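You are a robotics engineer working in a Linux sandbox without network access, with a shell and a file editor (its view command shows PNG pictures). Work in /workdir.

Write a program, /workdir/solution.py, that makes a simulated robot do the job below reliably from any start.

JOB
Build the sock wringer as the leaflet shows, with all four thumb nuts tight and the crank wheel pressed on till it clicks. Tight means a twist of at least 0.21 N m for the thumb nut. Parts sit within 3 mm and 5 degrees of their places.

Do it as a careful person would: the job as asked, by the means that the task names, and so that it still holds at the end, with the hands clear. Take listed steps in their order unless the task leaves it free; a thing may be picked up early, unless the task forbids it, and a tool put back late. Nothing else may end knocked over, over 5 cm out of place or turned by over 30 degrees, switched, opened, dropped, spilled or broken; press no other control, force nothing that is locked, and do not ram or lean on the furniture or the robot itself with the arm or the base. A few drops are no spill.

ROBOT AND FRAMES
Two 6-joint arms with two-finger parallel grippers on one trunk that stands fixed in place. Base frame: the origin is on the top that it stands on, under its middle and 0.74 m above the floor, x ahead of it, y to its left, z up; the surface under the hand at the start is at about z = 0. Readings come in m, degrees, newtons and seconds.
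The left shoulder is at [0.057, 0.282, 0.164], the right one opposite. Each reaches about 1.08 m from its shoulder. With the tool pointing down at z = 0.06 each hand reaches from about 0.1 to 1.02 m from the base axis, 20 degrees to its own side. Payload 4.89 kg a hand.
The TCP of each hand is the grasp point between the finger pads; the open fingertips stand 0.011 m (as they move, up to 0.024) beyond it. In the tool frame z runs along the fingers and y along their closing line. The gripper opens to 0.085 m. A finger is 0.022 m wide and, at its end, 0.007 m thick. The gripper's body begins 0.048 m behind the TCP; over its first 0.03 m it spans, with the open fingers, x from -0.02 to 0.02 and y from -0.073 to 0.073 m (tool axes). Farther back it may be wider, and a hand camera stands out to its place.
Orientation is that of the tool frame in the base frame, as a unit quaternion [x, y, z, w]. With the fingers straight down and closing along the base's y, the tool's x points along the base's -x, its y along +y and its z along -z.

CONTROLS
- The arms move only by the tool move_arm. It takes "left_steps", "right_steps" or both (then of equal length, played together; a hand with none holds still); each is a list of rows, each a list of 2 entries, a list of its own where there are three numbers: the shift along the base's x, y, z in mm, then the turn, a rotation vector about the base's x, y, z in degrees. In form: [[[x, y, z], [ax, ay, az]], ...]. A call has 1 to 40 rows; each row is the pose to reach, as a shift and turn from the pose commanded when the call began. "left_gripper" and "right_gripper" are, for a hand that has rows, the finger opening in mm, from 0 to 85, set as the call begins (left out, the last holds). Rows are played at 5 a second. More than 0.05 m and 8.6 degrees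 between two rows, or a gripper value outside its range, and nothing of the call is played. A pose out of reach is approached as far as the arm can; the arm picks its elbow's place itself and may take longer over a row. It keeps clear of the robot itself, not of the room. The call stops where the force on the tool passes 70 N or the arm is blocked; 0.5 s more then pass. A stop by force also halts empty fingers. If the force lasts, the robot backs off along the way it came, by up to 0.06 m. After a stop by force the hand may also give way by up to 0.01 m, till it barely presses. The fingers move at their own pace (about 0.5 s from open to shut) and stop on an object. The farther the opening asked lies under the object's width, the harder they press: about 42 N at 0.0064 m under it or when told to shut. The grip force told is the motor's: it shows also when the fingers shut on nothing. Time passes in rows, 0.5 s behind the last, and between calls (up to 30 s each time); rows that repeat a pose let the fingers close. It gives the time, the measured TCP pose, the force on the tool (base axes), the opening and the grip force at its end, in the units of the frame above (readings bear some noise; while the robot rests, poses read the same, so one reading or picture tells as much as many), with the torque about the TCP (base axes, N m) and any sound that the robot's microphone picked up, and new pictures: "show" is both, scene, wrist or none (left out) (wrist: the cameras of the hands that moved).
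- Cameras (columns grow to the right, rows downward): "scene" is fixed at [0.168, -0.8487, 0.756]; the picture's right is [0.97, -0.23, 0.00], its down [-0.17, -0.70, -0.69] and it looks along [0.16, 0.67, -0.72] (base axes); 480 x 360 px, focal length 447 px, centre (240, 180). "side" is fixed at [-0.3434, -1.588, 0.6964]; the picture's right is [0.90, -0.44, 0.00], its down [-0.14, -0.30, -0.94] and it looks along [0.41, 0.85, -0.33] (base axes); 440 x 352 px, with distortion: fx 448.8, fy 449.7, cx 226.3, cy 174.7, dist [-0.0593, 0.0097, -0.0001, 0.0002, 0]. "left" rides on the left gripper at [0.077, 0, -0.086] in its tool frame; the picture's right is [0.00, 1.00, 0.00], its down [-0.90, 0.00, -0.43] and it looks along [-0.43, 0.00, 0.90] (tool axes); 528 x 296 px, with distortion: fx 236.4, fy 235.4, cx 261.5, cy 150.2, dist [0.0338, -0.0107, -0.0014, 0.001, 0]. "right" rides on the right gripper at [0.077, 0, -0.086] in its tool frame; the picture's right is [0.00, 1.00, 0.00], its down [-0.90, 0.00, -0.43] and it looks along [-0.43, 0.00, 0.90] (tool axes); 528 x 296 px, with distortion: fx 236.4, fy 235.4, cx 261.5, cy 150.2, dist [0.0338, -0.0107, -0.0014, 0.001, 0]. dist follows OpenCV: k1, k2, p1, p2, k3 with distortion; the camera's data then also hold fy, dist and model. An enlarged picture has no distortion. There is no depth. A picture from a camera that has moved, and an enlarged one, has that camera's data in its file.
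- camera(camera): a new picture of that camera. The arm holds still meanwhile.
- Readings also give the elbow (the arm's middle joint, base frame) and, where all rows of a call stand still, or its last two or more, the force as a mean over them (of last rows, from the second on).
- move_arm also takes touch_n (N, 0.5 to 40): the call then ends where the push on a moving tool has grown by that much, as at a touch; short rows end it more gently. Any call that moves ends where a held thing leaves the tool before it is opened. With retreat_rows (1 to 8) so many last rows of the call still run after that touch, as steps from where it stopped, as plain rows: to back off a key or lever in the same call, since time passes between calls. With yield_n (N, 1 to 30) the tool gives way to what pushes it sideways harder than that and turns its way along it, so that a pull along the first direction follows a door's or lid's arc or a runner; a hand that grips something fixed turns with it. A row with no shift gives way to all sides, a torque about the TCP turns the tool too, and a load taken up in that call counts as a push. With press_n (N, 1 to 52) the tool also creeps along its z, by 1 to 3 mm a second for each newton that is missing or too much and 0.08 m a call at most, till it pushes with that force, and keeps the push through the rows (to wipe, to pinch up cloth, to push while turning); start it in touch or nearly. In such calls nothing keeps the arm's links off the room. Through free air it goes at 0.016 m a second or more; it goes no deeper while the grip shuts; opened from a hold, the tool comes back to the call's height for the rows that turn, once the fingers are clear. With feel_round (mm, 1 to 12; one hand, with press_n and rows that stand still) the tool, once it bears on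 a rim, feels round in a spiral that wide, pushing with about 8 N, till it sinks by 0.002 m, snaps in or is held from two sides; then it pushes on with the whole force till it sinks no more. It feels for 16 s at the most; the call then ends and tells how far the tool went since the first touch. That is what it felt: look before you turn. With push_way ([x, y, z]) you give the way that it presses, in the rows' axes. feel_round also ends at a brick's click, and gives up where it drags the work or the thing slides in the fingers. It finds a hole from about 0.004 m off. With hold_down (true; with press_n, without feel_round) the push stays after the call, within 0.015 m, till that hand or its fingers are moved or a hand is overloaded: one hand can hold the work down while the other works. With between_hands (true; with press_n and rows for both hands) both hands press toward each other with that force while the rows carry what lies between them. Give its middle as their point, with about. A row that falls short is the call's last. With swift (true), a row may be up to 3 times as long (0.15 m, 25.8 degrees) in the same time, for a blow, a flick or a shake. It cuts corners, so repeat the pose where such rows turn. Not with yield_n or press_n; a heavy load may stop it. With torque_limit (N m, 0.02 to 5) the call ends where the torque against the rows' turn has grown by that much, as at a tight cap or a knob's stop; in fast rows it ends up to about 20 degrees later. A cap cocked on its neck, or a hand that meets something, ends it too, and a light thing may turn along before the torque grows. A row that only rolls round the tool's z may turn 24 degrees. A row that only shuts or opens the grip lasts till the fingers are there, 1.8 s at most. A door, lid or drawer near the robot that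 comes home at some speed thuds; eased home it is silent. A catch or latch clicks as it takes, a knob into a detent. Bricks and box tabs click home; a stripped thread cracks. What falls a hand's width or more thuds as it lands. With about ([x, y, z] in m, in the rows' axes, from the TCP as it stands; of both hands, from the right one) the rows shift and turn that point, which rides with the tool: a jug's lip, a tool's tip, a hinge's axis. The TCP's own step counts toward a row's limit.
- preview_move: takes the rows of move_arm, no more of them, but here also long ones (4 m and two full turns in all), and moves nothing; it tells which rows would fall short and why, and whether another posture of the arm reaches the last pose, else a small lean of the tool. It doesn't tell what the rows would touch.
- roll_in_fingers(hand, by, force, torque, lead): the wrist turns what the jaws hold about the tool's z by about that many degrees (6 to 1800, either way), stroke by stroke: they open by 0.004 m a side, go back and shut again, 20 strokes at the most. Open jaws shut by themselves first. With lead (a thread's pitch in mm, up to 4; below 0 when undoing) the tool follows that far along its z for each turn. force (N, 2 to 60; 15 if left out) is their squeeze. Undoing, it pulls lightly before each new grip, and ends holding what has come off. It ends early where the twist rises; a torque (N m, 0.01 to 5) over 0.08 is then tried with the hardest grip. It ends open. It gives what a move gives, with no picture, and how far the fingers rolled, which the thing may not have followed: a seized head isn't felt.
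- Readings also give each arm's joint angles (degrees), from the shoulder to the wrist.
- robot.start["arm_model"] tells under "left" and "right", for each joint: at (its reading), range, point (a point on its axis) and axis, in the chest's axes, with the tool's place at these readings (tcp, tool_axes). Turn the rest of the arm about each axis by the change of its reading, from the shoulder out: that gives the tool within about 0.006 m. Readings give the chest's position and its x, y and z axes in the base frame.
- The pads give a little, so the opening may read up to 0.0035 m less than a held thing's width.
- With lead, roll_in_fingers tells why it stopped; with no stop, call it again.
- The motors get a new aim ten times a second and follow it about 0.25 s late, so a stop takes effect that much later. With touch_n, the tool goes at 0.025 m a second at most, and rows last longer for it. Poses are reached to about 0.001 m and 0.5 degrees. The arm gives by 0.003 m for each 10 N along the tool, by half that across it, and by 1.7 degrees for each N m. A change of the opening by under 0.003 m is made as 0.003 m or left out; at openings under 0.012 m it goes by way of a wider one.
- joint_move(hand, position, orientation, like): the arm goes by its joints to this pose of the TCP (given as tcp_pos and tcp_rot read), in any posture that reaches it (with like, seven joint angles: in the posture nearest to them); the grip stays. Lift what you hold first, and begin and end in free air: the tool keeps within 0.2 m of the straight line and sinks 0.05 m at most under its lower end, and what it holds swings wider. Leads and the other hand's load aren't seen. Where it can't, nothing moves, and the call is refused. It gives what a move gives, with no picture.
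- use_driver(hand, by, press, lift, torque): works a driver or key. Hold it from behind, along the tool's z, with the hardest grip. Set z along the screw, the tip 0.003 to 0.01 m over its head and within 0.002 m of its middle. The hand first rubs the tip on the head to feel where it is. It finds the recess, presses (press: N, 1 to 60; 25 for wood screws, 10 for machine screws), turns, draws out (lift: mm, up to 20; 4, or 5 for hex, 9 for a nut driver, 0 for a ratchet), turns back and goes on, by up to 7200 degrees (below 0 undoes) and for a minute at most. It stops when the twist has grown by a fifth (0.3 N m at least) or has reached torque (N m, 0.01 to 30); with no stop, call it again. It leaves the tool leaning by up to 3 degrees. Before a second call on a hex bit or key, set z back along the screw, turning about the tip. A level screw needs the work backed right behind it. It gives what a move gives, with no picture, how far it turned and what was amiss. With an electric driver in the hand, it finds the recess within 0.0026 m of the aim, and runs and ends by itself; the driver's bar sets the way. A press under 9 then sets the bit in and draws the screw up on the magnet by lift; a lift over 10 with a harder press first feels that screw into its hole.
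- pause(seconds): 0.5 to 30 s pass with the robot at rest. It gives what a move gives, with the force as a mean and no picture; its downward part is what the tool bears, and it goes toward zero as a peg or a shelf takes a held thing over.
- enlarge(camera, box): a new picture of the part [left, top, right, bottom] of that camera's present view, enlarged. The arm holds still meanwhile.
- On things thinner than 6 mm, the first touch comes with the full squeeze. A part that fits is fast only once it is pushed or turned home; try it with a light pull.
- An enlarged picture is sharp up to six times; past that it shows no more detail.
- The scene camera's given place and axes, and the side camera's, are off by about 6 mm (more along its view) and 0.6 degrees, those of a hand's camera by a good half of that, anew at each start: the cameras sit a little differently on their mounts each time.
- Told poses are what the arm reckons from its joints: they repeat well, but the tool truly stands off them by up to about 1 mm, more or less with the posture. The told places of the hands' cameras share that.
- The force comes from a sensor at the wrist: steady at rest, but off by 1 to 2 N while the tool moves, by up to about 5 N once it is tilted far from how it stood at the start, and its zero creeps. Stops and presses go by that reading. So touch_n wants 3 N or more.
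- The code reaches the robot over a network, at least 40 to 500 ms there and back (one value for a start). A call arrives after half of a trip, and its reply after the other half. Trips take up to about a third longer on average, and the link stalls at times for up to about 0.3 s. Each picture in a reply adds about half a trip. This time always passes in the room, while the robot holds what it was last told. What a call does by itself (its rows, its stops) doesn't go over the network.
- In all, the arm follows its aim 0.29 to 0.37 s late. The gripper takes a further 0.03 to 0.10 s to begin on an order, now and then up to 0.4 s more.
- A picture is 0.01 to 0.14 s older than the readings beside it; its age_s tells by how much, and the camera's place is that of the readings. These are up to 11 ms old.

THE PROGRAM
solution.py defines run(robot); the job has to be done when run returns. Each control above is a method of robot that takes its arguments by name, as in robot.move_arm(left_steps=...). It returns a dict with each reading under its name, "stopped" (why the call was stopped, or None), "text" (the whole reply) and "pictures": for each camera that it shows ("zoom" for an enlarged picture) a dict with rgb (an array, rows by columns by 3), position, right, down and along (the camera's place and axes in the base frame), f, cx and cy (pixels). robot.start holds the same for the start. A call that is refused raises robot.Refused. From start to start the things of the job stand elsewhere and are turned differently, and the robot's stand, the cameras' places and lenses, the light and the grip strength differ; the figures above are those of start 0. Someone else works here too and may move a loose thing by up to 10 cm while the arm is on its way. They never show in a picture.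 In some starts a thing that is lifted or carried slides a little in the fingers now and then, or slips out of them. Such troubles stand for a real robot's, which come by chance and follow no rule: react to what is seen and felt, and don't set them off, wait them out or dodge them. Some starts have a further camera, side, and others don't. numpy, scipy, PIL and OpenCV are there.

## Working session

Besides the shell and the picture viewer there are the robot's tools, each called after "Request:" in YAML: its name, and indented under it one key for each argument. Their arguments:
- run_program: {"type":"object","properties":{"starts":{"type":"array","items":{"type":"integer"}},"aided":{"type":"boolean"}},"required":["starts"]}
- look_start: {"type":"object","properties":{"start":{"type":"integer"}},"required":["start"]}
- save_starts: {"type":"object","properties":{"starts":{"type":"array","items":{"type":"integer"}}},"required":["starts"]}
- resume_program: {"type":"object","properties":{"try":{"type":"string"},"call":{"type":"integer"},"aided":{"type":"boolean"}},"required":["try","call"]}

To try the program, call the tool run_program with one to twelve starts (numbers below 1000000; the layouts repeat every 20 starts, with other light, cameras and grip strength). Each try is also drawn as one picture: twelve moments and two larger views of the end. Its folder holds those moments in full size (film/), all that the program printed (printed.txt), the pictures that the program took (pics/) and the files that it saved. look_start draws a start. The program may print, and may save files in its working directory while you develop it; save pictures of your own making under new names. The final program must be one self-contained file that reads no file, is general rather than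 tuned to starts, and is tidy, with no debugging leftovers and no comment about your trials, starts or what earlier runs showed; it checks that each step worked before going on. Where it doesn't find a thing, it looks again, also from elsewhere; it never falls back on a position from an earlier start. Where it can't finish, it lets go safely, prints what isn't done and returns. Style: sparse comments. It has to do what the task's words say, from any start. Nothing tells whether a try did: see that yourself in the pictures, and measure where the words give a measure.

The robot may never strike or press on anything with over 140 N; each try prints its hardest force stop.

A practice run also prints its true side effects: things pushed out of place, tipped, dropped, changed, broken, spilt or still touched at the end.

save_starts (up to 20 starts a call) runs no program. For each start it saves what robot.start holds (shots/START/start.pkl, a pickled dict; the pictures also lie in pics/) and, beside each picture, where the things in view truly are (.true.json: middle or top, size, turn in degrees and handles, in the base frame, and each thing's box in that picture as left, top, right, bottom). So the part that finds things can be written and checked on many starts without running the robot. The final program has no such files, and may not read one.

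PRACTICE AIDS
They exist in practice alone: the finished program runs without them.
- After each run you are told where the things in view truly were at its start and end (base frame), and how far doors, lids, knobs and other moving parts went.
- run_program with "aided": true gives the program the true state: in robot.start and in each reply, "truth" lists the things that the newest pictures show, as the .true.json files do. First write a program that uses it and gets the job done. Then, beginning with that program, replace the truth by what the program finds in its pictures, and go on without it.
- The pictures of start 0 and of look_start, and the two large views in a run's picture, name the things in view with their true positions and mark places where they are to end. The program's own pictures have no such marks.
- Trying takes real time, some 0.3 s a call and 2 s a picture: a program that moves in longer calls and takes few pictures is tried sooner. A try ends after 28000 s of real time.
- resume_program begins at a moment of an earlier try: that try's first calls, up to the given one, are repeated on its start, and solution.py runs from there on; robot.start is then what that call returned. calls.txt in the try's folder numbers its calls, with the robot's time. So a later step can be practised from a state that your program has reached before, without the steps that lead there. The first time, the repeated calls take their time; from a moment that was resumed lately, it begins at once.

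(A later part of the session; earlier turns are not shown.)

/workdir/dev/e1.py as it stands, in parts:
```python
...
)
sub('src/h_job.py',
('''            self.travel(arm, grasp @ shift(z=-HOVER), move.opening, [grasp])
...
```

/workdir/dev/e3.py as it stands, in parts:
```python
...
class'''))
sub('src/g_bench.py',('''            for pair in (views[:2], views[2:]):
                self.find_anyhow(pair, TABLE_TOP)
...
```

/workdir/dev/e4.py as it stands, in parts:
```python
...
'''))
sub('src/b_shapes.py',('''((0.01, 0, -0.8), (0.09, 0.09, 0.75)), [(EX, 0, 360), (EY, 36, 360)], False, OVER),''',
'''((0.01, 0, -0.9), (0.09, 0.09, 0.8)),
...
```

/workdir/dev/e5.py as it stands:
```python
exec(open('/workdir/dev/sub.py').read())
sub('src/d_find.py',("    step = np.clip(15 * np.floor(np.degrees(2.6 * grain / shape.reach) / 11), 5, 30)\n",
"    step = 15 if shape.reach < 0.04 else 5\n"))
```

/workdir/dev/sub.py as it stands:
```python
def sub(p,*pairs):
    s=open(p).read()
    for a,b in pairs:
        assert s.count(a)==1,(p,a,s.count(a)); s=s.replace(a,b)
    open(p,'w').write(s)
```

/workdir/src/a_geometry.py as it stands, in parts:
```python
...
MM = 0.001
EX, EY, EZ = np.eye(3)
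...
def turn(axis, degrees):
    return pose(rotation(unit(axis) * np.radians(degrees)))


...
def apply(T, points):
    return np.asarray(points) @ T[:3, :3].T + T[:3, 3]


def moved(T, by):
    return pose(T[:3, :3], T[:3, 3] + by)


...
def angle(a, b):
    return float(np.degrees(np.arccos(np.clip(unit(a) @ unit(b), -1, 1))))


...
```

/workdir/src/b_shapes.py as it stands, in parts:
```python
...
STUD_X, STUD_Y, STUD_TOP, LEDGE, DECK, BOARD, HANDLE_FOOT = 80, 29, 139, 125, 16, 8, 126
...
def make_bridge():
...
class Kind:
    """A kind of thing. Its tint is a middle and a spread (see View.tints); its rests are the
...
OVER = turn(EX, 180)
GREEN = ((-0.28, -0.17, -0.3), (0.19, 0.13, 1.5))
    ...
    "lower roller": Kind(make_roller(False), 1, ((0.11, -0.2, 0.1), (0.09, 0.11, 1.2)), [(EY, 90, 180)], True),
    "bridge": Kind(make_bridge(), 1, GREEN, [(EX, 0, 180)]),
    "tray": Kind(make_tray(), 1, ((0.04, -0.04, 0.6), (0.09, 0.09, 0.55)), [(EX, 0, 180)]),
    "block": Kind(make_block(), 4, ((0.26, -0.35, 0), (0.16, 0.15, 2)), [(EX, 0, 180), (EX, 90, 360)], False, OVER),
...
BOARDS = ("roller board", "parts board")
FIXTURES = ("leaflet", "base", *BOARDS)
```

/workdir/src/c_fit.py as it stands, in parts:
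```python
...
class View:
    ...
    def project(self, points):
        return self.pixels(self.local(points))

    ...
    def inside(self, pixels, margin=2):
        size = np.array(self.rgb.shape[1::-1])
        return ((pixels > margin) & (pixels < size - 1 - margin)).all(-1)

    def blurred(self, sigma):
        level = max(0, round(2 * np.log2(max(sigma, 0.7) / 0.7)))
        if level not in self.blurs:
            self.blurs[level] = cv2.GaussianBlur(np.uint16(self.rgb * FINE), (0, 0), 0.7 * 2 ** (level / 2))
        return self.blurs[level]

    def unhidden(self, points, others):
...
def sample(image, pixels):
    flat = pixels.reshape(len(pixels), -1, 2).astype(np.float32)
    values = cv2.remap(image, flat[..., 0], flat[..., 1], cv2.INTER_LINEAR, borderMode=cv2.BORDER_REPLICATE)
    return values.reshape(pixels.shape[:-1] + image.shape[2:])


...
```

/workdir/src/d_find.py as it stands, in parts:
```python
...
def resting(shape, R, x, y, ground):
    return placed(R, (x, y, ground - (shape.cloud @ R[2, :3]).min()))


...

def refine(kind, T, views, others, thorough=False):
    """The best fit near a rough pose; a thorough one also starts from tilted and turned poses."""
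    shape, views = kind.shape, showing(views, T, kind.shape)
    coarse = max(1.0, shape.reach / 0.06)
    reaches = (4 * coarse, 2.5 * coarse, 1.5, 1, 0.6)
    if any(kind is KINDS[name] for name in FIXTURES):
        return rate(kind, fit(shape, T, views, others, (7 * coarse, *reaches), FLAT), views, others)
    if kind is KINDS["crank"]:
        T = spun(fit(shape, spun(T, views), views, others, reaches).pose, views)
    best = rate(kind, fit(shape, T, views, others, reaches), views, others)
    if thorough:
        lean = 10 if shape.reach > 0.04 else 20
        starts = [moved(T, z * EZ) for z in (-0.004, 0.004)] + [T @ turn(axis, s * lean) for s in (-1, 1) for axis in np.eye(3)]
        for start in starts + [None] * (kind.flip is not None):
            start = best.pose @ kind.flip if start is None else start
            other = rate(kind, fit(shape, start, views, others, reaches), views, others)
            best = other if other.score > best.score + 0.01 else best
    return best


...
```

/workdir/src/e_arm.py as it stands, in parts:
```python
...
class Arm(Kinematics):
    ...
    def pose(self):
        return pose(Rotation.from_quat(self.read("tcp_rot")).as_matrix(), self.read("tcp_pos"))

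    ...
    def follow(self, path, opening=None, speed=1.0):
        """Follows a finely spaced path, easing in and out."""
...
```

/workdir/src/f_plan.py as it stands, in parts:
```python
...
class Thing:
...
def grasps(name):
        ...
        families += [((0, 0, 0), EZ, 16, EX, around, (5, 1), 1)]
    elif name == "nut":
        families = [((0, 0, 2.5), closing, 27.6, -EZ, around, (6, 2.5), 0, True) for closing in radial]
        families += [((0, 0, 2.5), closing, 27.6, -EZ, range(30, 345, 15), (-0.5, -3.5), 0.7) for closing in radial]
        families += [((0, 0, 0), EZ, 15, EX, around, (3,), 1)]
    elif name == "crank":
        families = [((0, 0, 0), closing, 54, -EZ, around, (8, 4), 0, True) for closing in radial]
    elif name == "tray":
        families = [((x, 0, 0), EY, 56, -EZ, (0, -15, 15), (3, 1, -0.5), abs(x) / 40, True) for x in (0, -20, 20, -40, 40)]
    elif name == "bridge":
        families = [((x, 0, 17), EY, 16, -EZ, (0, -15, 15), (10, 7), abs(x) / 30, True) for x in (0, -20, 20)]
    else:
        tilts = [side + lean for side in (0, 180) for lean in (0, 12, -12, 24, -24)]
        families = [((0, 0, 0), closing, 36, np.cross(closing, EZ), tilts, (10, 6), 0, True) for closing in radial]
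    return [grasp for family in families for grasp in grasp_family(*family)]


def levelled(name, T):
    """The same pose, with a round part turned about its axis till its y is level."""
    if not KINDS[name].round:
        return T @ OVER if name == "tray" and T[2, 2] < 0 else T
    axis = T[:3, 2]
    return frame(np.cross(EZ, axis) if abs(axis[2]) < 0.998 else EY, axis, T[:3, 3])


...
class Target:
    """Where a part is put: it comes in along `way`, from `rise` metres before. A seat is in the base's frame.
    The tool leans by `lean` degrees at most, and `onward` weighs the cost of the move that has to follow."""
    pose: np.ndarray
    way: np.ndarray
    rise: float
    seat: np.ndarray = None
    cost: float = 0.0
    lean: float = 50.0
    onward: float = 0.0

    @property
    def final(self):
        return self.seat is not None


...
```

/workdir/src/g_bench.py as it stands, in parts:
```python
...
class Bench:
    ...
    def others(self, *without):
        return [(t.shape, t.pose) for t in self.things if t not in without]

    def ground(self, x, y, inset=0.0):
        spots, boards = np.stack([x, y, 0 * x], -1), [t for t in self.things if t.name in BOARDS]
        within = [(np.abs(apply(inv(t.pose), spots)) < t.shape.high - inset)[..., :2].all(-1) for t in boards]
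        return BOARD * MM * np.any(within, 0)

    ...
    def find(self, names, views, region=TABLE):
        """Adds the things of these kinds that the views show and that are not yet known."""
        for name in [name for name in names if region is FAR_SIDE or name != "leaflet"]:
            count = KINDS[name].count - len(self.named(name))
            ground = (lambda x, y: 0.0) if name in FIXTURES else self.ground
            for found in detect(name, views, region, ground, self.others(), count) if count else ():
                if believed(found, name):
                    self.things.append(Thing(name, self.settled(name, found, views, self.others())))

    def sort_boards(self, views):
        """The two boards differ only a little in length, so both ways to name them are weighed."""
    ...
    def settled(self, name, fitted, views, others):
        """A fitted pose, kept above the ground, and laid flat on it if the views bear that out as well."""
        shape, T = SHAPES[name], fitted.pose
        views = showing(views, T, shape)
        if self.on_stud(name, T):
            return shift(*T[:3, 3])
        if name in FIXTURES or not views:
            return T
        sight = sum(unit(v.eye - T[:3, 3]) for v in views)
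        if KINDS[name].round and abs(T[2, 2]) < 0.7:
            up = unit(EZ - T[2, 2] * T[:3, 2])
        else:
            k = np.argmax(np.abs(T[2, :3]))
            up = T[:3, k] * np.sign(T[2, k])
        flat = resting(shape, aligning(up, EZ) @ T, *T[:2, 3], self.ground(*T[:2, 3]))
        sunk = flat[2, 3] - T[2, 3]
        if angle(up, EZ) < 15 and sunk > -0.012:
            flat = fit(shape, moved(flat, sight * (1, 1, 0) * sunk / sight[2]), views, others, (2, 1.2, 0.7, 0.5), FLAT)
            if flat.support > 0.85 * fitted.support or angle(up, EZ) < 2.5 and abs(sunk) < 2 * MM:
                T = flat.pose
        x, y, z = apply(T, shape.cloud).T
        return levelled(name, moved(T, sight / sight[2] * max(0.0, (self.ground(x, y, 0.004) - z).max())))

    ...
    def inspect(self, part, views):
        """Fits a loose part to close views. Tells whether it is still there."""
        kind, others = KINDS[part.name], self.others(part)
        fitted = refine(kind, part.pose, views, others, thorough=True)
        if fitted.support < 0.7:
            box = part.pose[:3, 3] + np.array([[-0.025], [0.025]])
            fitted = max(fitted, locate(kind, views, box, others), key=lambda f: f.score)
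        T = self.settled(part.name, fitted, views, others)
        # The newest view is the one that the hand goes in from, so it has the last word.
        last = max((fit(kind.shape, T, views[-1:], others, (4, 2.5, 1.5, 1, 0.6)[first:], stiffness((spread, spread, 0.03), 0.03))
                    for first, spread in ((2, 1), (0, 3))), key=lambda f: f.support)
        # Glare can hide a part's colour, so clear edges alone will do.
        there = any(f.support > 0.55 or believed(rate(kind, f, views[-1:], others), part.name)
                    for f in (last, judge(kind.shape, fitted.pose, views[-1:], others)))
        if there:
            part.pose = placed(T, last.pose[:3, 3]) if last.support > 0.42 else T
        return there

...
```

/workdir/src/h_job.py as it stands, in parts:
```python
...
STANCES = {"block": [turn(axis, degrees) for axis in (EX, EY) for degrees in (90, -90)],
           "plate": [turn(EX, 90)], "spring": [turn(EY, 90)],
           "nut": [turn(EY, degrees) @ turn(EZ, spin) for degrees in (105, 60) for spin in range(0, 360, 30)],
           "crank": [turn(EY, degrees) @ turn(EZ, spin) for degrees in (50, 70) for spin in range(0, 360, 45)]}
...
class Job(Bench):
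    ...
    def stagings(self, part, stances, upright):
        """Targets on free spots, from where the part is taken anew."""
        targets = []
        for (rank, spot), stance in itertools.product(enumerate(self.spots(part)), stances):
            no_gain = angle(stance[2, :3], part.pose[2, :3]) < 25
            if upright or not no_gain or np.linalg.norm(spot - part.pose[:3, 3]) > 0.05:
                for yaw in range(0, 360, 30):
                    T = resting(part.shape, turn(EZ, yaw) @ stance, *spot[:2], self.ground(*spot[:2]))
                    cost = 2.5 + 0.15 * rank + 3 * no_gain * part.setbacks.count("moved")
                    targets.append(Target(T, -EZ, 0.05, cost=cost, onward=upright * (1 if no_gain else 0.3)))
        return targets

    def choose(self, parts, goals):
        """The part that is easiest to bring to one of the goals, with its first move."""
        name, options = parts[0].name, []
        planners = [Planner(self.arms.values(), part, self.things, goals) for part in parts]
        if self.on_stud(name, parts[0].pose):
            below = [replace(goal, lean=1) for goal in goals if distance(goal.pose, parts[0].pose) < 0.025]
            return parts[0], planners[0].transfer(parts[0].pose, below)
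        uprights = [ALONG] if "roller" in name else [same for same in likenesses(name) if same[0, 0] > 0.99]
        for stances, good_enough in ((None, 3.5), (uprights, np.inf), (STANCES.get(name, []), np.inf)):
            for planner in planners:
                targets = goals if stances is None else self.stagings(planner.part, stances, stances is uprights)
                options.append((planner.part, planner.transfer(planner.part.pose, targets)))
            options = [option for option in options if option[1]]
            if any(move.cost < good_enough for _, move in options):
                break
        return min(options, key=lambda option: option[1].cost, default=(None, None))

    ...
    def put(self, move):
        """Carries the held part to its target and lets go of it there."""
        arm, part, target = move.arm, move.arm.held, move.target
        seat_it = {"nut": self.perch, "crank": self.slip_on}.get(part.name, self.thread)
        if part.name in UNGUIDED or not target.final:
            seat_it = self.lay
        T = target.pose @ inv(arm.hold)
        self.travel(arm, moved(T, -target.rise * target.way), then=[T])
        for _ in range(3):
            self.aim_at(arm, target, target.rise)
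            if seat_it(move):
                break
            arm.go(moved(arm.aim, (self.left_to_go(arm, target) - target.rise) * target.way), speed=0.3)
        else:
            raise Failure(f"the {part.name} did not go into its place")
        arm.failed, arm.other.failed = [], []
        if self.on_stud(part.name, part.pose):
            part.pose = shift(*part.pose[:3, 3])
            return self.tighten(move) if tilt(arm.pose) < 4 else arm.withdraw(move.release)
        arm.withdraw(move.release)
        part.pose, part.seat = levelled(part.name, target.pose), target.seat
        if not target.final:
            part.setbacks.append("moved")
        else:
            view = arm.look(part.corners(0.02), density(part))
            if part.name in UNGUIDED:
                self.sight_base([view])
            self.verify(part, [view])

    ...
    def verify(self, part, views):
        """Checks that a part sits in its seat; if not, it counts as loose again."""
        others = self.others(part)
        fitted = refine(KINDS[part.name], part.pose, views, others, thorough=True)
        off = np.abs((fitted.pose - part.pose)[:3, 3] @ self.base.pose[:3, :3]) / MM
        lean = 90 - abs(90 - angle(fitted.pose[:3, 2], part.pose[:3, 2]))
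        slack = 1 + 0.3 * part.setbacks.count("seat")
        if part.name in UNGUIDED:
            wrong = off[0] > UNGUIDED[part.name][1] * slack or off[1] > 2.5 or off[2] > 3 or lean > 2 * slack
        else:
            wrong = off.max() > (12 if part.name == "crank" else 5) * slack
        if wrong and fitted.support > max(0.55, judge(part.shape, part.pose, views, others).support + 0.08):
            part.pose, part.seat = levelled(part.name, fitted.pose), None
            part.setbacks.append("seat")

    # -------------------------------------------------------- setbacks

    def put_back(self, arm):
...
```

```bash
cd /workdir && python3 - <<'EOF'
import sys; sys.path.insert(0,'dev')
from sub import sub
sub('src/b_shapes.py',
('''    "bridge": Kind(make_bridge(), 1, GREEN, [(EX, 0, 180)]),
''','''    "bridge": Kind(make_bridge(), 1, GREEN, [(EX, 0, 180)]),
'''),
('''FIXTURES = ("leaflet", "base", *BOARDS)
''','''FIXTURES = ("leaflet", "base", *BOARDS)
# Flat parts with the same outline from both sides: half the length and width of the face that tells them apart (mm).
FACES = {"tray": (55, 27), "bridge": (45, 10)}
'''))
sub('src/d_find.py',
('''def refine(kind, T, views, others, thorough=False):''','''def faced(name, T, views, others):
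    """A flat part's pose with the right side to the views: the top has dark grooves, the underside is blank."""
    length, width = FACES[name]
    front = T if (views[-1].eye - T[:3, 3]) @ T[:3, 2] > 0 else T @ OVER
    rows = [[(x, y, 5) for y in np.arange(-width, width + 0.1, 0.5)] for x in np.linspace(-length, length, 24)]
    points, grooves = apply(front, np.array(rows) * MM), []
    for view in views:
        seen = view.inside(view.project(points)) & view.unhidden(points.reshape(-1, 3), others).reshape(len(rows), -1)
        if seen.all(1).sum() > 7 and angle(view.eye - T[:3, 3], front[:3, 2]) < 60:
            grey = sample(view.blurred(1), view.project(points[seen.all(1)])).mean(-1) + 1
            filled = ndimage.grey_closing(np.pad(grey, ((0, 0), (17, 17))), (1, 17))[:, 17:-17]
            grooves.append(np.median((1 - grey / filled).max(1)))
    if not grooves:
        return T
    return front if max(grooves) > 0.055 else front @ OVER


def refine(kind, T, views, others, thorough=False):'''))
sub('src/f_plan.py',
('''        families = [((x, 0, 0), EY, 56, -EZ, (0, -15, 15), (3, 1, -0.5), abs(x) / 40, True) for x in (0, -20, 20, -40, 40)]
''','''        families = [((x, 0, 0), EY, 56, -face * EZ, (0, -15, 15), (3, 1, -0.5), abs(x) / 40, face > 0)
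                    for x in (0, -20, 20, -40, 40) for face in (1, -1)]
        families += [((end * 40, 0, 3.5 - 11 * np.sin(np.radians(slant))), EY, 56, EZ, [-end * slant], (0, -4), 1)
                     for end in (-1, 1) for slant in (55, 60, 65)]
'''),
('''        families = [((x, 0, 17), EY, 16, -EZ, (0, -15, 15), (10, 7), abs(x) / 30, True) for x in (0, -20, 20)]
''','''        families = [((x, 0, 17), EY, 16, -EZ, (0, -15, 15), (10, 7), abs(x) / 30, True) for x in (0, -20, 20)]
        families += [((x, 0, 0), EY, 22, EZ, (0, -15, 15), (6, 3), abs(x) / 30) for x in (0, -20, 20)]
        families += [((x, side * 28, 0), EX, 18, EZ, side * np.arange(45, 150, 5), (6, 1), 1)
                     for x in (-STUD_X, STUD_X) for side in (-1, 1)]
'''),
('''        return T @ OVER if name == "tray" and T[2, 2] < 0 else T
''','''        return T
'''),
('''    The tool leans by `lean` degrees at most, and `onward` weighs the cost of the move that has to follow."""''',
 '''    The tool leans by `lean` degrees at most, and `onward` weighs the cost of the move that has to follow.
    A flat part that is stood on a slant tips over into `landing`."""'''),
('''    onward: float = 0.0

''','''    onward: float = 0.0
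    landing: np.ndarray = None

'''))
sub('src/g_bench.py',
('''                    break
                self.things.append(Thing(name, self.settled(name, found, views, self.others())))
''','''                    break
                if name in FACES and found.pose[2, 2] < 0:
                    found.pose = found.pose @ OVER  # only a close look tells which side is up
                self.things.append(Thing(name, self.settled(name, found, views, self.others())))
'''),
('''        T = self.settled(part.name, fitted, views, others)
        # The newest''','''        if part.name in FACES:
            fitted = refine(kind, faced(part.name, fitted.pose, views, others), views, others)
        T = self.settled(part.name, fitted, views, others)
        # The newest'''))
sub('src/h_job.py',
('''           "plate": [turn(EX, 90)], "spring": [turn(EY, 90)],
''','''           "plate": [turn(EX, 90)], "spring": [turn(EY, 90)], "tray": [turn(EY, 65)], "bridge": [turn(EX, 65)],
'''),
('''                    T = resting(part.shape, turn(EZ, yaw) @ stance, *spot[:2], self.ground(*spot[:2]))
                    cost = 2.5 + 0.15 * rank + 3 * no_gain * part.setbacks.count("moved")
                    targets.append(Target(T, -EZ, 0.05, cost=cost, onward=upright * (1 if no_gain else 0.3)))
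''','''                    ground = self.ground(*spot[:2])
                    T = resting(part.shape, turn(EZ, yaw) @ stance, *spot[:2], ground)
                    cost = 2.5 + 0.15 * rank + 3 * no_gain * part.setbacks.count("moved")
                    target = Target(T, -EZ, 0.05, cost=cost, onward=upright * (1 if no_gain else 0.3))
                    if part.name in FACES and abs(T[2, 2]) < 0.9:
                        target.landing, target.lean = resting(part.shape, turn(EZ, yaw), *spot[:2], ground), 62
                        target.pose = moved(T, 0.75 * (T[2, 3] - ground) * T[:3, 2] * (1, 1, 0))
                    targets.append(target)
'''),
('''        for stances, good_enough in ((None, 3.5), (uprights, np.inf), (STANCES.get(name, []), np.inf)):
''','''        for stances in (None, uprights, STANCES.get(name, []), [OVER] * (name in FACES)):
'''),
('''            if any(move.cost < good_enough for _, move in options):
''','''            if any(stances is not None or move.cost < 3.5 for _, move in options):
'''),
('''        part.pose, part.seat = levelled(part.name, target.pose), target.seat
''','''        part.pose, part.seat = levelled(part.name, target.pose if target.landing is None else target.landing), target.seat
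'''),
('''            part.setbacks.append("seat")
''','''            part.setbacks.append("seat")
        elif part.name == "tray" and faced("tray", fitted.pose, views, others)[2, 2] < 0:
            part.pose, part.seat = part.pose @ OVER, None
'''))
EOF
cat dev/t63.py; ls data | head -40 | tr '\n' ' '
```

```text
"""dry run of the whole job on the 20 layouts"""
exec(open('/workdir/dev/t62.py').read().split("if __name__")[0])
def whole(job,only=None):
    out=[]
    while job.undone()[0][1]:
        title,name,places=job.undone()[0]; seq=[]
        for n in range(8):
            t=time.time(); parts=[t for t in job.named(name) if t.loose]
            if not parts or only and name not in only:
                seat=job.vacant(name,places)[0]; part=parts[0] if parts else Thing(name,seat); job.things+=[part]*(not parts); part.seat=seat; part.pose=job.base.pose@seat; break
            goals=job.goals(name,places); part,m=job.choose(parts,goals)
            if m is None:
                seq.append('FAIL'+str([show(p.pose) for p in parts])); part=parts[0]; part.seat=goals[0].seat; part.pose=goals[0].pose; break
            T=part.pose@m.grasp.pose
            if not m.target.final or m.cost>3 or name=='nut' and m.cost>1.5: seq.append('(%.0f,%.0f) %s%.0f %.0f>%.0f c%.1f %s%.0f>%.0f %.0fs'%(*part.pose[:2,3]*1000,m.arm.name[0],m.grasp.width*1000,tilt(T),tilt(m.target.pose@m.grasp.pose),m.cost,'F' if m.target.final else 'S',angle(part.pose[:3,2],EZ),angle(m.target.pose[:3,2],EZ),time.time()-t))
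            if m.target.final and name=='nut':
                part.pose=moved(shift(*m.target.pose[:3,3]),.0055*EZ); _,m2=job.choose([part],goals)
                if m2 is None or m2.cost>1.5: seq.append('REGRIP '+str(brief(m2)))
            part.pose,part.seat=(m.target.pose,m.target.seat) if m.target.final else (settle(job,name,m.target.pose),None); part.setbacks.append('moved')
            if m.target.final: break
        else:
            seq.append('LOOP'); part.seat=goals[0].seat; part.pose=goals[0].pose
        if seq: out.append(name+': '+' | '.join(seq))
    return out
if __name__=='__main__':
  for s in map(int,sys.argv[2:]):
    job=first_job('034_start67'); leaf=job.named('leaflet'); job.things=[Thing(n,T) for n,T in load(f'/workdir/data/scene{s}.pkl')]
    for t in job.things:
        if t.loose: t.pose=levelled(t.name,resting(t.shape,t.pose,*t.pose[:2,3],job.ground(*t.pose[:2,3]))) if t.name=='nut' else t.pose
    if not job.named('leaflet'): job.things+=leaf
    t=time.time(); o=whole(job,None if sys.argv[1]=='all' else sys.argv[1].split(',')); print(s,'%.0fs'%(time.time()-t),' || '.join(o),flush=True)
mount0.pkl mount0b.pkl prev.pkl scene0.pkl scene1.pkl scene10.pkl scene11.pkl scene12.pkl scene13.pkl scene14.pkl scene15.pkl scene16.pkl scene17.pkl scene18.pkl scene19.pkl scene2.pkl scene3.pkl scene4.pkl scene5.pkl scene6.pkl scene7.pkl scene8.pkl scene9.pkl scene_021_start1.pkl scene_021_start13.pkl scene_021_start3.pkl scene_021_start8.pkl scene_029_start22.pkl scene_029_start31.pkl scene_029_start35.pkl scene_029_start38.pkl survey0.pkl survey1.pkl survey10.pkl survey11.pkl survey12.pkl survey13.pkl survey14.pkl survey15.pkl survey16.pkl 
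```

```bash
cd /workdir; ls; wc -l src/*.py; ls runs | tail -30; ls dev | head -150
```

```text
data
dev
dump.py
final_039.py
pics
runs
shots
solution.py
src
src_bak_030
src_bak_035
src_bak_037
src_bak_038
start0
   122 src/a_geometry.py
   329 src/b_shapes.py
   223 src/c_fit.py
   272 src/d_find.py
   295 src/e_arm.py
   370 src/f_plan.py
   311 src/g_bench.py
   486 src/h_job.py
  2408 total
036_start88
036_start90
036_start94
036_start96
036_start99
037_start116
037_start120
037_start123
037_start124
037_start126
037_start129
037_start131
037_start133
037_start135
037_start137
037_start138
037_start49
038_start138
039_start140
039_start141
039_start142
039_start145
039_start146
039_start147
039_start148
039_start150
039_start152
039_start154
039_start158
039_start159
build.py
config.py
dims.py
e1.py
e2.py
e3.py
e4.py
e5.py
ends.py
ends2.py
ev.sh
explore_lib.py
fin.py
hooks.py
lg.sh
lib.py
mont.py
mosaic.py
ov.py
src_v1
src_v2
sub.py
sum.sh
t1.py
t10.py
t11.py
t12.py
t13.py
t14.py
t15.py
t16.py
t17.py
t18.py
t19.py
t2.py
t20.py
t21.py
t22.py
t23.py
t24.py
t25.py
t26.py
t27.py
t28.py
t29.py
t3.py
t30.py
t31.py
t32.py
t33.py
t34.py
t35.py
t36.py
t37.py
t38.py
t39.py
t4.py
t40.py
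t41.py
t42.py
t43.py
t44.py
t45.py
t46.py
t47.py
t48.py
t49.py
t5.py
t50.py
t51.py
t52.py
t53.py
t54.py
t55.py
t56.py
t57.py
t58.py
t59.py
t6.py
t60.py
t61.py
t62.py
t63.py
t64.py
t65.py
t7.py
t70.py
t71.py
t72.py
t73.py
t74.py
t75.py
t76.py
t77.py
t78.py
t79.py
t8.py
t80.py
t81.py
t82.py
t83.py
t84.py
t85.py
t86.py
t9.py
x1.py
x2.py
x3.py
x4.py
x5.py
x6.py
x7.py
x8.py
```

```bash
cd /workdir; cat src/a_geometry.py src/b_shapes.py
```

```text
"""Builds the sock wringer: finds each part by fitting its model to the hand cameras'
pictures, plans a clear grasp, sets the part in its place and checks that it sits."""
import collections
import functools
import itertools
from contextlib import suppress
from dataclasses import dataclass, field, replace

import cv2
import numpy as np
from scipy import ndimage
from scipy.spatial import cKDTree
from scipy.spatial.transform import Rotation

cv2.setNumThreads(1)

MM = 0.001
EX, EY, EZ = np.eye(3)


class Failure(Exception):
    """A step did not work."""


class Stop(Exception):
    """The job cannot be finished."""


# ---------------------------------------------------------------- poses

def unit(v):
    v = np.asarray(v, float)
    return v / np.maximum(np.linalg.norm(v, axis=-1, keepdims=True), 1e-12)


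def pose(rot=None, at=(0, 0, 0)):
    T = np.eye(4)
    if rot is not None:
        T[:3, :3] = rot
    T[:3, 3] = at
    return T


def rotation(vector):
    return cv2.Rodrigues(np.asarray(vector, float))[0]


def rotvec(R):
    return Rotation.from_matrix(R[:3, :3]).as_rotvec()


def turn(axis, degrees):
    return pose(rotation(unit(axis) * np.radians(degrees)))


def shift(x=0.0, y=0.0, z=0.0):
    return pose(at=(x, y, z))


def inv(T):
    return pose(T[:3, :3].T, -T[:3, :3].T @ T[:3, 3])


def apply(T, points):
    return np.asarray(points) @ T[:3, :3].T + T[:3, 3]


def moved(T, by):
    return pose(T[:3, :3], T[:3, 3] + by)


def placed(T, at):
    return pose(T[:3, :3], at)


def nudged(T, step):
    """T shifted by step[:3] and turned about its own origin by step[3:]."""
    return pose(rotation(step[3:]) @ T[:3, :3], T[:3, 3] + step[:3])


def blend(A, B, t):
    return nudged(A, t * np.r_[B[:3, 3] - A[:3, 3], rotvec(B @ inv(A))])


def distance(A, B):
    return float(np.linalg.norm(A[:3, 3] - B[:3, 3]))


def angle(a, b):
    return float(np.degrees(np.arccos(np.clip(unit(a) @ unit(b), -1, 1))))


def tilt(T):
    """How far a tool pose is from pointing straight down."""
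    return float(np.degrees(np.arccos(np.clip(-T[2, 2], -1, 1))))


def twist(A, B):
    trace = np.sum(A[:3, :3] * B[:3, :3])
    return float(np.degrees(np.arccos(np.clip((trace - 1) / 2, -1, 1))))


def heading(v):
    return float(np.degrees(np.arctan2(v[1], v[0])))


def aligning(a, b):
    """The least turn that takes direction a to direction b."""
    axis = np.cross(a, b)
    if np.linalg.norm(axis) < 1e-9:
        axis = np.cross(a, EX if abs(unit(a)[0]) < 0.9 else EY)
    return turn(axis, angle(a, b))


def frame(y, z, at=(0, 0, 0)):
    z = unit(z)
    y = unit(y - z * (z @ y))
    return pose(np.column_stack([np.cross(y, z), y, z]), at)


DOWN = frame(EY, -EZ)

# ---------------------------------------------------------------- models of the parts

class Shape:
    """Boxes and upright cylinders, with the edges that show in a picture. Built in mm."""

    def __init__(self, step):
        self.step = step
        self.boxes, self.drums, self.outlines = [], [], []
        self.rows, self.skin_rows = [], []

    def line(self, a, b, n1, n2=None, weight=1.0, fillet=0.0):
        a, b = np.array(a, float), np.array(b, float)
        count = max(2, round(np.linalg.norm(b - a) / self.step))
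        n2 = n1 if n2 is None else n2
        for t in (np.arange(count) + 0.5) / count:
            self.rows.append([*(a + t * (b - a)) * MM, *unit(b - a), *n1, *n2, weight, fillet * MM])

    def ring(self, centre, radius, face, wall=True, weight=1.0, fillet=0.0):
        count = max(14, round(2 * np.pi * radius / self.step))
        for a in np.arange(count) * 2 * np.pi / count:
            out = np.array([np.cos(a), np.sin(a), 0])
            self.rows.append([*(centre + radius * out) * MM, *np.cross(EZ, out), *face * EZ,
                              *(out if wall else face * EZ), weight, fillet * MM])

    def box(self, centre, size, edges=True, skin=True, fillet=0.0):
        centre, half = np.array(centre, float), np.array(size, float) / 2
        self.boxes.append((centre * MM, half * MM))
        axes = np.eye(3)
        for i, j, k in ((0, 1, 2), (1, 2, 0), (2, 0, 1)):
            for s, t in itertools.product((-1, 1), repeat=2):
                mid = centre + s * half * axes[j] + t * half * axes[k]
                if edges:
                    run = (half[i] - fillet) * axes[i]
                    self.line(mid - run, mid + run, s * axes[j], t * axes[k], fillet=fillet)
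            if skin:
                for s, u, v in itertools.product((-1, 1), self.spread(half[j]), self.spread(half[k])):
                    point = centre + s * half * axes[i] + u * axes[j] + v * axes[k]
                    self.skin_rows.append([*point * MM, *s * axes[i]])

    def drum(self, x, y, z0, z1, radius, rims=(True, True), skin=True, sides=True, fillet=0.0):
        self.drums.append((np.array([x, y, (z0 + z1) / 2]) * MM, radius * MM, (z1 - z0) / 2 * MM))
        for z, face, drawn in ((z0, -1, rims[0]), (z1, 1, rims[1])):
            if drawn:
                self.ring(np.array([x, y, z]), radius, face, fillet=fillet)
        if sides:
            self.outline(x, y, z0 + fillet, z1 - fillet, radius, radius)
        if skin:
            for a in np.radians(np.arange(0, 360, 30)):
                out = np.array([np.cos(a), np.sin(a), 0])
                for z in self.spread((z1 - z0) / 2):
                    self.skin_rows.append([*([x, y, (z0 + z1) / 2 + z] + radius * out) * MM, *out])
                for (z, face), r in itertools.product(((z0, -1), (z1, 1)), (0.6, 0.8)):
                    self.skin_rows.append([*([x, y, z] + r * radius * out) * MM, *face * EZ])

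    def outline(self, x, y, z0, z1, r0, r1, weight=1.0):
        count = max(2, round((z1 - z0) / self.step))
        for t in (np.arange(count) + 0.5) / count:
            self.outlines.append([x * MM, y * MM, (z0 + t * (z1 - z0)) * MM, (r0 + t * (r1 - r0)) * MM,
                                  (r1 - r0) / (z1 - z0), weight])

    def holes(self, places, heights, radius, weight=1.0):
        for (x, y), (z, face) in itertools.product(places, zip(heights, (-1, 1))):
            self.ring(np.array([x, y, z]), radius, face, wall=False, weight=weight)

    def spread(self, half):
        count = max(2, round(half / self.step))
        return ((np.arange(count) + 0.5) / count * 2 - 1) * half

    def done(self, spacing=3 * MM):
        self.rows = np.array(self.rows).reshape(-1, 14)
        self.outlines = np.array(self.outlines).reshape(-1, 6)
        skin = np.array(self.skin_rows).reshape(-1, 6)
        self.skin, self.skin_normals = skin[:, :3], skin[:, 3:]
        cloud = []
        for centre, half in self.boxes:
            grid = np.stack(np.meshgrid(*[np.linspace(-h, h, int(2 * h / spacing) + 2) for h in half]), -1)
            grid = grid.reshape(-1, 3)
            cloud.append(centre + grid[(np.abs(grid) > half - 1e-6).any(1)])
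        for centre, radius, half in self.drums:
            heights = np.linspace(-half, half, int(2 * half / spacing) + 2)
            radii = np.linspace(0, radius, int(radius / spacing) + 2)[:-1]
            for r, z in [(radius, z) for z in heights] + list(itertools.product(radii, (-half, half))):
                a = np.linspace(0, 2 * np.pi, int(2 * np.pi * r / spacing) + 2, endpoint=False)
                cloud.append(centre + np.column_stack([r * np.cos(a), r * np.sin(a), np.full(len(a), z)]))
        self.cloud = np.vstack(cloud)
        self.reach = np.linalg.norm(self.cloud, axis=1).max()
        self.low, self.high = self.cloud.min(0), self.cloud.max(0)
        return self

    def depth(self, points):
        """Signed distance of points (own frame) from the surface."""
        best = np.full(points.shape[:-1], np.inf)
        x, y, z = np.moveaxis(points, -1, 0)
        for centre, half in self.boxes:
            a, b, c = np.abs(x - centre[0]) - half[0], np.abs(y - centre[1]) - half[1], np.abs(z - centre[2]) - half[2]
            outside = np.sqrt(np.maximum(a, 0) ** 2 + np.maximum(b, 0) ** 2 + np.maximum(c, 0) ** 2)
            best = np.minimum(best, outside + np.minimum(np.maximum(np.maximum(a, b), c), 0))
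        for centre, radius, half in self.drums:
            a, b = np.hypot(x - centre[0], y - centre[1]) - radius, np.abs(z - centre[2]) - half
            best = np.minimum(best, np.hypot(np.maximum(a, 0), np.maximum(b, 0)) + np.minimum(np.maximum(a, b), 0))
        return best

    def hides(self, points, eye, grow):
        """Which points (own frame) are hidden from the eye by this shape, grown by a margin."""
        ray = eye - points
        ray = np.where(np.abs(ray) < 1e-9, 1e-9, ray)
        hidden = np.zeros(len(points), bool)
        for centre, half in self.boxes:
            a, b = (centre - half - grow - points) / ray, (centre + half + grow - points) / ray
            hidden |= np.maximum(np.minimum(a, b).max(1), 0) < np.minimum(np.maximum(a, b).min(1), 1)
        for centre, radius, half in self.drums:
            p = points - centre
            qa = ray[:, 0] ** 2 + ray[:, 1] ** 2
            mid = -(p[:, 0] * ray[:, 0] + p[:, 1] * ray[:, 1]) / qa
            square = mid ** 2 - (p[:, 0] ** 2 + p[:, 1] ** 2 - (radius + grow) ** 2) / qa
            root = np.sqrt(np.maximum(square, 0))
            a, b = (-half - grow - p[:, 2]) / ray[:, 2], (half + grow - p[:, 2]) / ray[:, 2]
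            near = np.maximum(np.maximum(np.minimum(a, b), mid - root), 0)
            hidden |= near < np.minimum(np.minimum(np.maximum(a, b), mid + root), 1)
        return hidden

    def edges(self, eye):
        """Points, tangents and weights of the edges seen from the eye."""
        rows = self.rows
        sight = unit(eye - rows[:, :3])
        f1, f2 = np.sum(sight * rows[:, 6:9], 1), np.sum(sight * rows[:, 9:12], 1)
        outer = np.minimum(f1, f2) < 0.06
        # An inner edge right beside the outline can't be told from it.
        seen = (np.maximum(f1, f2) > 0.06) & (outer | (np.minimum(f1, f2) > 0.1))
        points, weights = rows[:, :3], rows[:, 12]
        if rows[:, 13].any():
            both = rows[:, 6:9] + rows[:, 9:12]
            out = unit(np.cross(rows[:, 3:6], sight))
            out *= np.sign(np.sum(out * both, 1))[:, None]
            points = points + rows[:, 13:] * (np.where(outer[:, None], out, unit(both)) - both)
            weights = weights * np.where(outer | (rows[:, 13] < 0.6 * MM), 1, 0.15)
        found = [np.column_stack([points, rows[:, 3:6], weights, rows[:, :3]])[seen]]
        lines = self.outlines
        if len(lines):
            away = eye - lines[:, :3]
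            span = np.hypot(away[:, 0], away[:, 1])
            ratio = (lines[:, 3] + lines[:, 4] * away[:, 2]) / np.maximum(span, 1e-9)
            seen = (np.abs(ratio) < 0.9) & (span > 0.2 * np.abs(away[:, 2]))
            for side in (-1, 1):
                a = np.arctan2(away[:, 1], away[:, 0]) + side * np.arccos(np.clip(ratio, -1, 1))
                out = np.column_stack([np.cos(a), np.sin(a), 0 * a])
                points = lines[:, :3] + lines[:, 3:4] * out
                found.append(np.column_stack([points, unit(EZ + lines[:, 4:5] * out), lines[:, 5], points])[seen])
        found = np.vstack(found)
        if len(self.boxes) + len(self.drums) > 1:
            found = found[~self.hides(found[:, 7:], eye, -0.3 * MM)]
        return found[:, :3], found[:, 3:6], found[:, 6]


class Group:
    """Several shapes, each with its pose, that are fitted as one."""

    def __init__(self, members):
        self.members = members

    def edges(self, eye):
        found = []
        for shape, T in self.members:
            points, tangents, weights = shape.edges(apply(inv(T), eye))
            rows = np.column_stack([apply(T, points), tangents @ T[:3, :3].T, weights])
            for other, U in self.members:
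                if U is not T:
                    rows = rows[~other.hides(apply(inv(U), rows[:, :3]), apply(inv(U), eye), 0.4 * MM)]
            found.append(rows)
        found = np.vstack(found)
        return found[:, :3], found[:, 3:6], found[:, 6]


STUD_X, STUD_Y, STUD_TOP, LEDGE, DECK, BOARD, HANDLE_FOOT = 80, 29, 139, 125, 16, 8, 126


def make_base():
    s = Shape(4)
    s.box((0, 0, 10), (220, 110, 12), fillet=3.4)
    for x, y in itertools.product((-STUD_X, STUD_X), (-STUD_Y, STUD_Y)):
        s.drum(x, y, 0, STUD_TOP, 3, rims=(False, False), skin=False, sides=False)
        s.outline(x, y, DECK + 5, LEDGE - 2, 3, 3)
    for x, y in itertools.product((-49, 49), (-31, 31)):
        s.box((x, y, DECK + 2), (20, 3, 4), edges=False, skin=False)
    return s.done()


def make_block():
    s = Shape(3)
    top, notch, mouth = 18.5, 4.6, 6.5
    s.box((0, 0, -5.5), (80, 18, 26), edges=False)
    for side in (-1, 1):
        s.box((side * 23, 0, 0), (34, 18, 37), edges=False)
        for face in (-1, 1):
            y, out = face * 9, face * EY
            s.line((side * mouth, y, top), (side * 40, y, top), out, EZ)
            s.line((side * 40, y, -top), (side * 40, y, top), out, side * EX)
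            s.line((side * 40, -9, face * top), (side * 40, 9, face * top), face * EZ, side * EX)
            s.line((0, y, -top), (side * 40, y, -top), out, -EZ)
            s.line((side * notch, y, top - 6.4), (side * notch, y, top - 2), out)
            for a, b in ((0, 45), (45, 90)):
                s.line(*[(side * notch * np.sin(t), y, top - 6.4 - notch * np.cos(t)) for t in np.radians([a, b])], out)
        s.line((side * mouth, -9, top), (side * mouth, 9, top), EZ, weight=0.5)
    s.holes([(-STUD_Y, 0), (STUD_Y, 0)], (-top, top), 3.5)
    return s.done()


def make_plate():
    s = Shape(3)
    s.box((0, 0, 0), (80, 18, 10), fillet=0.58)
    s.holes([(-STUD_Y, 0), (STUD_Y, 0)], (-5, 5), 3.8)
    return s.done()


def make_spring():
    s = Shape(2)
    s.drum(0, 0, -8, 8, 8.9)
    s.holes([(0, 0)], (-8, 8), 3.55)
    return s.done()


def make_nut():
    s = Shape(2)
    s.drum(0, 0, -2.5, 7.5, 13.6)
    s.drum(0, 0, -7.5, -2.5, 7, rims=(True, False), skin=False)
    s.holes([(0, 0)], (-7.5, 7.5), 3.25, weight=3)
    return s.done()


def make_roller(driven):
    s = Shape(4)
    end = 107 if driven else 91
    s.drum(0, 0, -69, 69, 17.9, fillet=1.8)
    s.drum(0, 0, -91, end, 4, rims=(False, False), skin=False, sides=False)
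    s.outline(0, 0, -89, end - 2, 3.8, 3.8, 0.5)
    for z, face in ((-91, -1), (end, 1)):
        s.ring(np.array([0, 0, z]), 3.8, face, weight=0.5, fillet=1.5)
    if driven:
        s.drum(0, 0, 91.5, 94.5, 7, skin=False)
    return s.done()


def make_bridge():
    s = Shape(4)
    for side in (-1, 1):
        s.box((side * STUD_X, 0, 0), (18, 80, 10))
        for face in (-1, 1):
            s.line((-71, side * 11, face * 5), (71, side * 11, face * 5), side * EY, face * EZ)
    s.box((0, 0, 0), (150, 22, 10), edges=False)
    s.box((0, 0, 9), (100, 16, 16), fillet=2)
    s.holes(list(itertools.product((-STUD_X, STUD_X), (-STUD_Y, STUD_Y))), (-5, 5), 3.6)
    return s.done()


def make_tray():
    s = Shape(4)
    s.box((0, 0, 0), (128, 56, 10), edges=False)
    for side, face in itertools.product((-1, 1), repeat=2):
        s.line((-57, side * 28, face * 5), (57, side * 28, face * 5), side * EY, face * EZ, fillet=0.8)
        s.line((side * 64, -21, face * 5), (side * 64, 21, face * 5), side * EX, face * EZ, fillet=0.8)
    return s.done()


def make_crank():
    s = Shape(3)
    s.drum(0, 0, -6, 6, 26.9, fillet=1.3)
    s.drum(0, 0, -18, -6, 10, rims=(True, False), skin=False)
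    s.drum(18, 0, 6, 28.3, 5.3, rims=(False, False), skin=False, sides=False)
    s.outline(18, 0, 7, 25, 5.2, 6.3, 2)
    s.ring(np.array([18, 0, 28.3]), 6.3, 1, weight=2, fillet=3)
    return s.done()


def make_board(length, width):
    s = Shape(12)
    s.box((0, 0, 0), (length, width, BOARD))
    s.done(0.05)
    s.boxes = [(np.array([0, 0, BOARD / 2 - 50]) * MM, np.array([length / 2, width / 2, 50]) * MM)]
    return s


def make_leaflet():
    s = Shape(12)
    s.box((0, 0, 0), (2, 420, 297))
    s.done(0.05)
    s.boxes.append((np.array([0.06, 0, -0.06]), np.array([0.06, 0.21, 0.1])))
    return s


@dataclass
class Kind:
    """A kind of thing. Its tint is a middle and a spread (see View.tints); its rests are the
    ways it can lie: axis and degrees of tilt, and the span of headings that look different.
    Its flip turns it over into a pose that is easily mistaken for it."""
    shape: Shape
    count: int
    tint: tuple
    rests: list
    round: bool = False
    flip: np.ndarray = None


OVER = turn(EX, 180)
GREEN = ((-0.28, -0.17, -0.3), (0.19, 0.13, 1.5))
SLATE = ((-0.02, 0.03, -0.4), (0.07, 0.07, 0.5))
KINDS = {
    "leaflet": Kind(make_leaflet(), 1, ((0.05, -0.07, 0.6), (0.12, 0.12, 0.55)), [(EY, 30, 20)]),
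    "base": Kind(make_base(), 1, GREEN, [(EX, 0, 180)]),
    "roller board": Kind(make_board(320, 250), 1, SLATE, [(EX, 0, 180)]),
    "parts board": Kind(make_board(300, 250), 1, SLATE, [(EX, 0, 180)]),
    "drive roller": Kind(make_roller(True), 1, ((0.7, -0.09, -0.5), (0.35, 0.16, 1.5)), [(EY, 90, 360)], True, OVER),
    "lower roller": Kind(make_roller(False), 1, ((0.11, -0.2, 0.1), (0.09, 0.11, 1.2)), [(EY, 90, 180)], True),
    "bridge": Kind(make_bridge(), 1, GREEN, [(EX, 0, 180)]),
    "tray": Kind(make_tray(), 1, ((0.04, -0.04, 0.6), (0.09, 0.09, 0.55)), [(EX, 0, 180)]),
    "block": Kind(make_block(), 4, ((0.26, -0.35, 0), (0.16, 0.15, 2)), [(EX, 0, 180), (EX, 90, 360)], False, OVER),
    "crank": Kind(make_crank(), 1, ((0.01, 0, -0.9), (0.09, 0.09, 0.8)),
                  [(EX, 0, 360)] + [(turn(EZ, spin)[:3, 1], 36, 360) for spin in range(0, 360, 72)], False, OVER),
    "nut": Kind(make_nut(), 4, ((0.17, -0.6, 0), (0.2, 0.33, 2)),
                [(EY, 0, 1), (EY, 40, 360), (EY, 180, 1)], True, shift(z=5 * MM) @ OVER),
    "spring": Kind(make_spring(), 4, ((0.6, -0.53, -0.3), (0.27, 0.25, 2)),
                   [(EY, 0, 1), (EY, 30, 360), (EY, 90, 180)], True),
    "plate": Kind(make_plate(), 2, ((0.03, -0.02, 0.3), (0.13, 0.13, 1.2)), [(EX, 0, 180)]),
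}
SHAPES = {name: kind.shape for name, kind in KINDS.items()}
BOARDS = ("roller board", "parts board")
FIXTURES = ("leaflet", "base", *BOARDS)
# Flat parts with the same outline from both sides: half the length and width of the face that tells them apart (mm).
FACES = {"tray": (55, 27), "bridge": (45, 10)}
```

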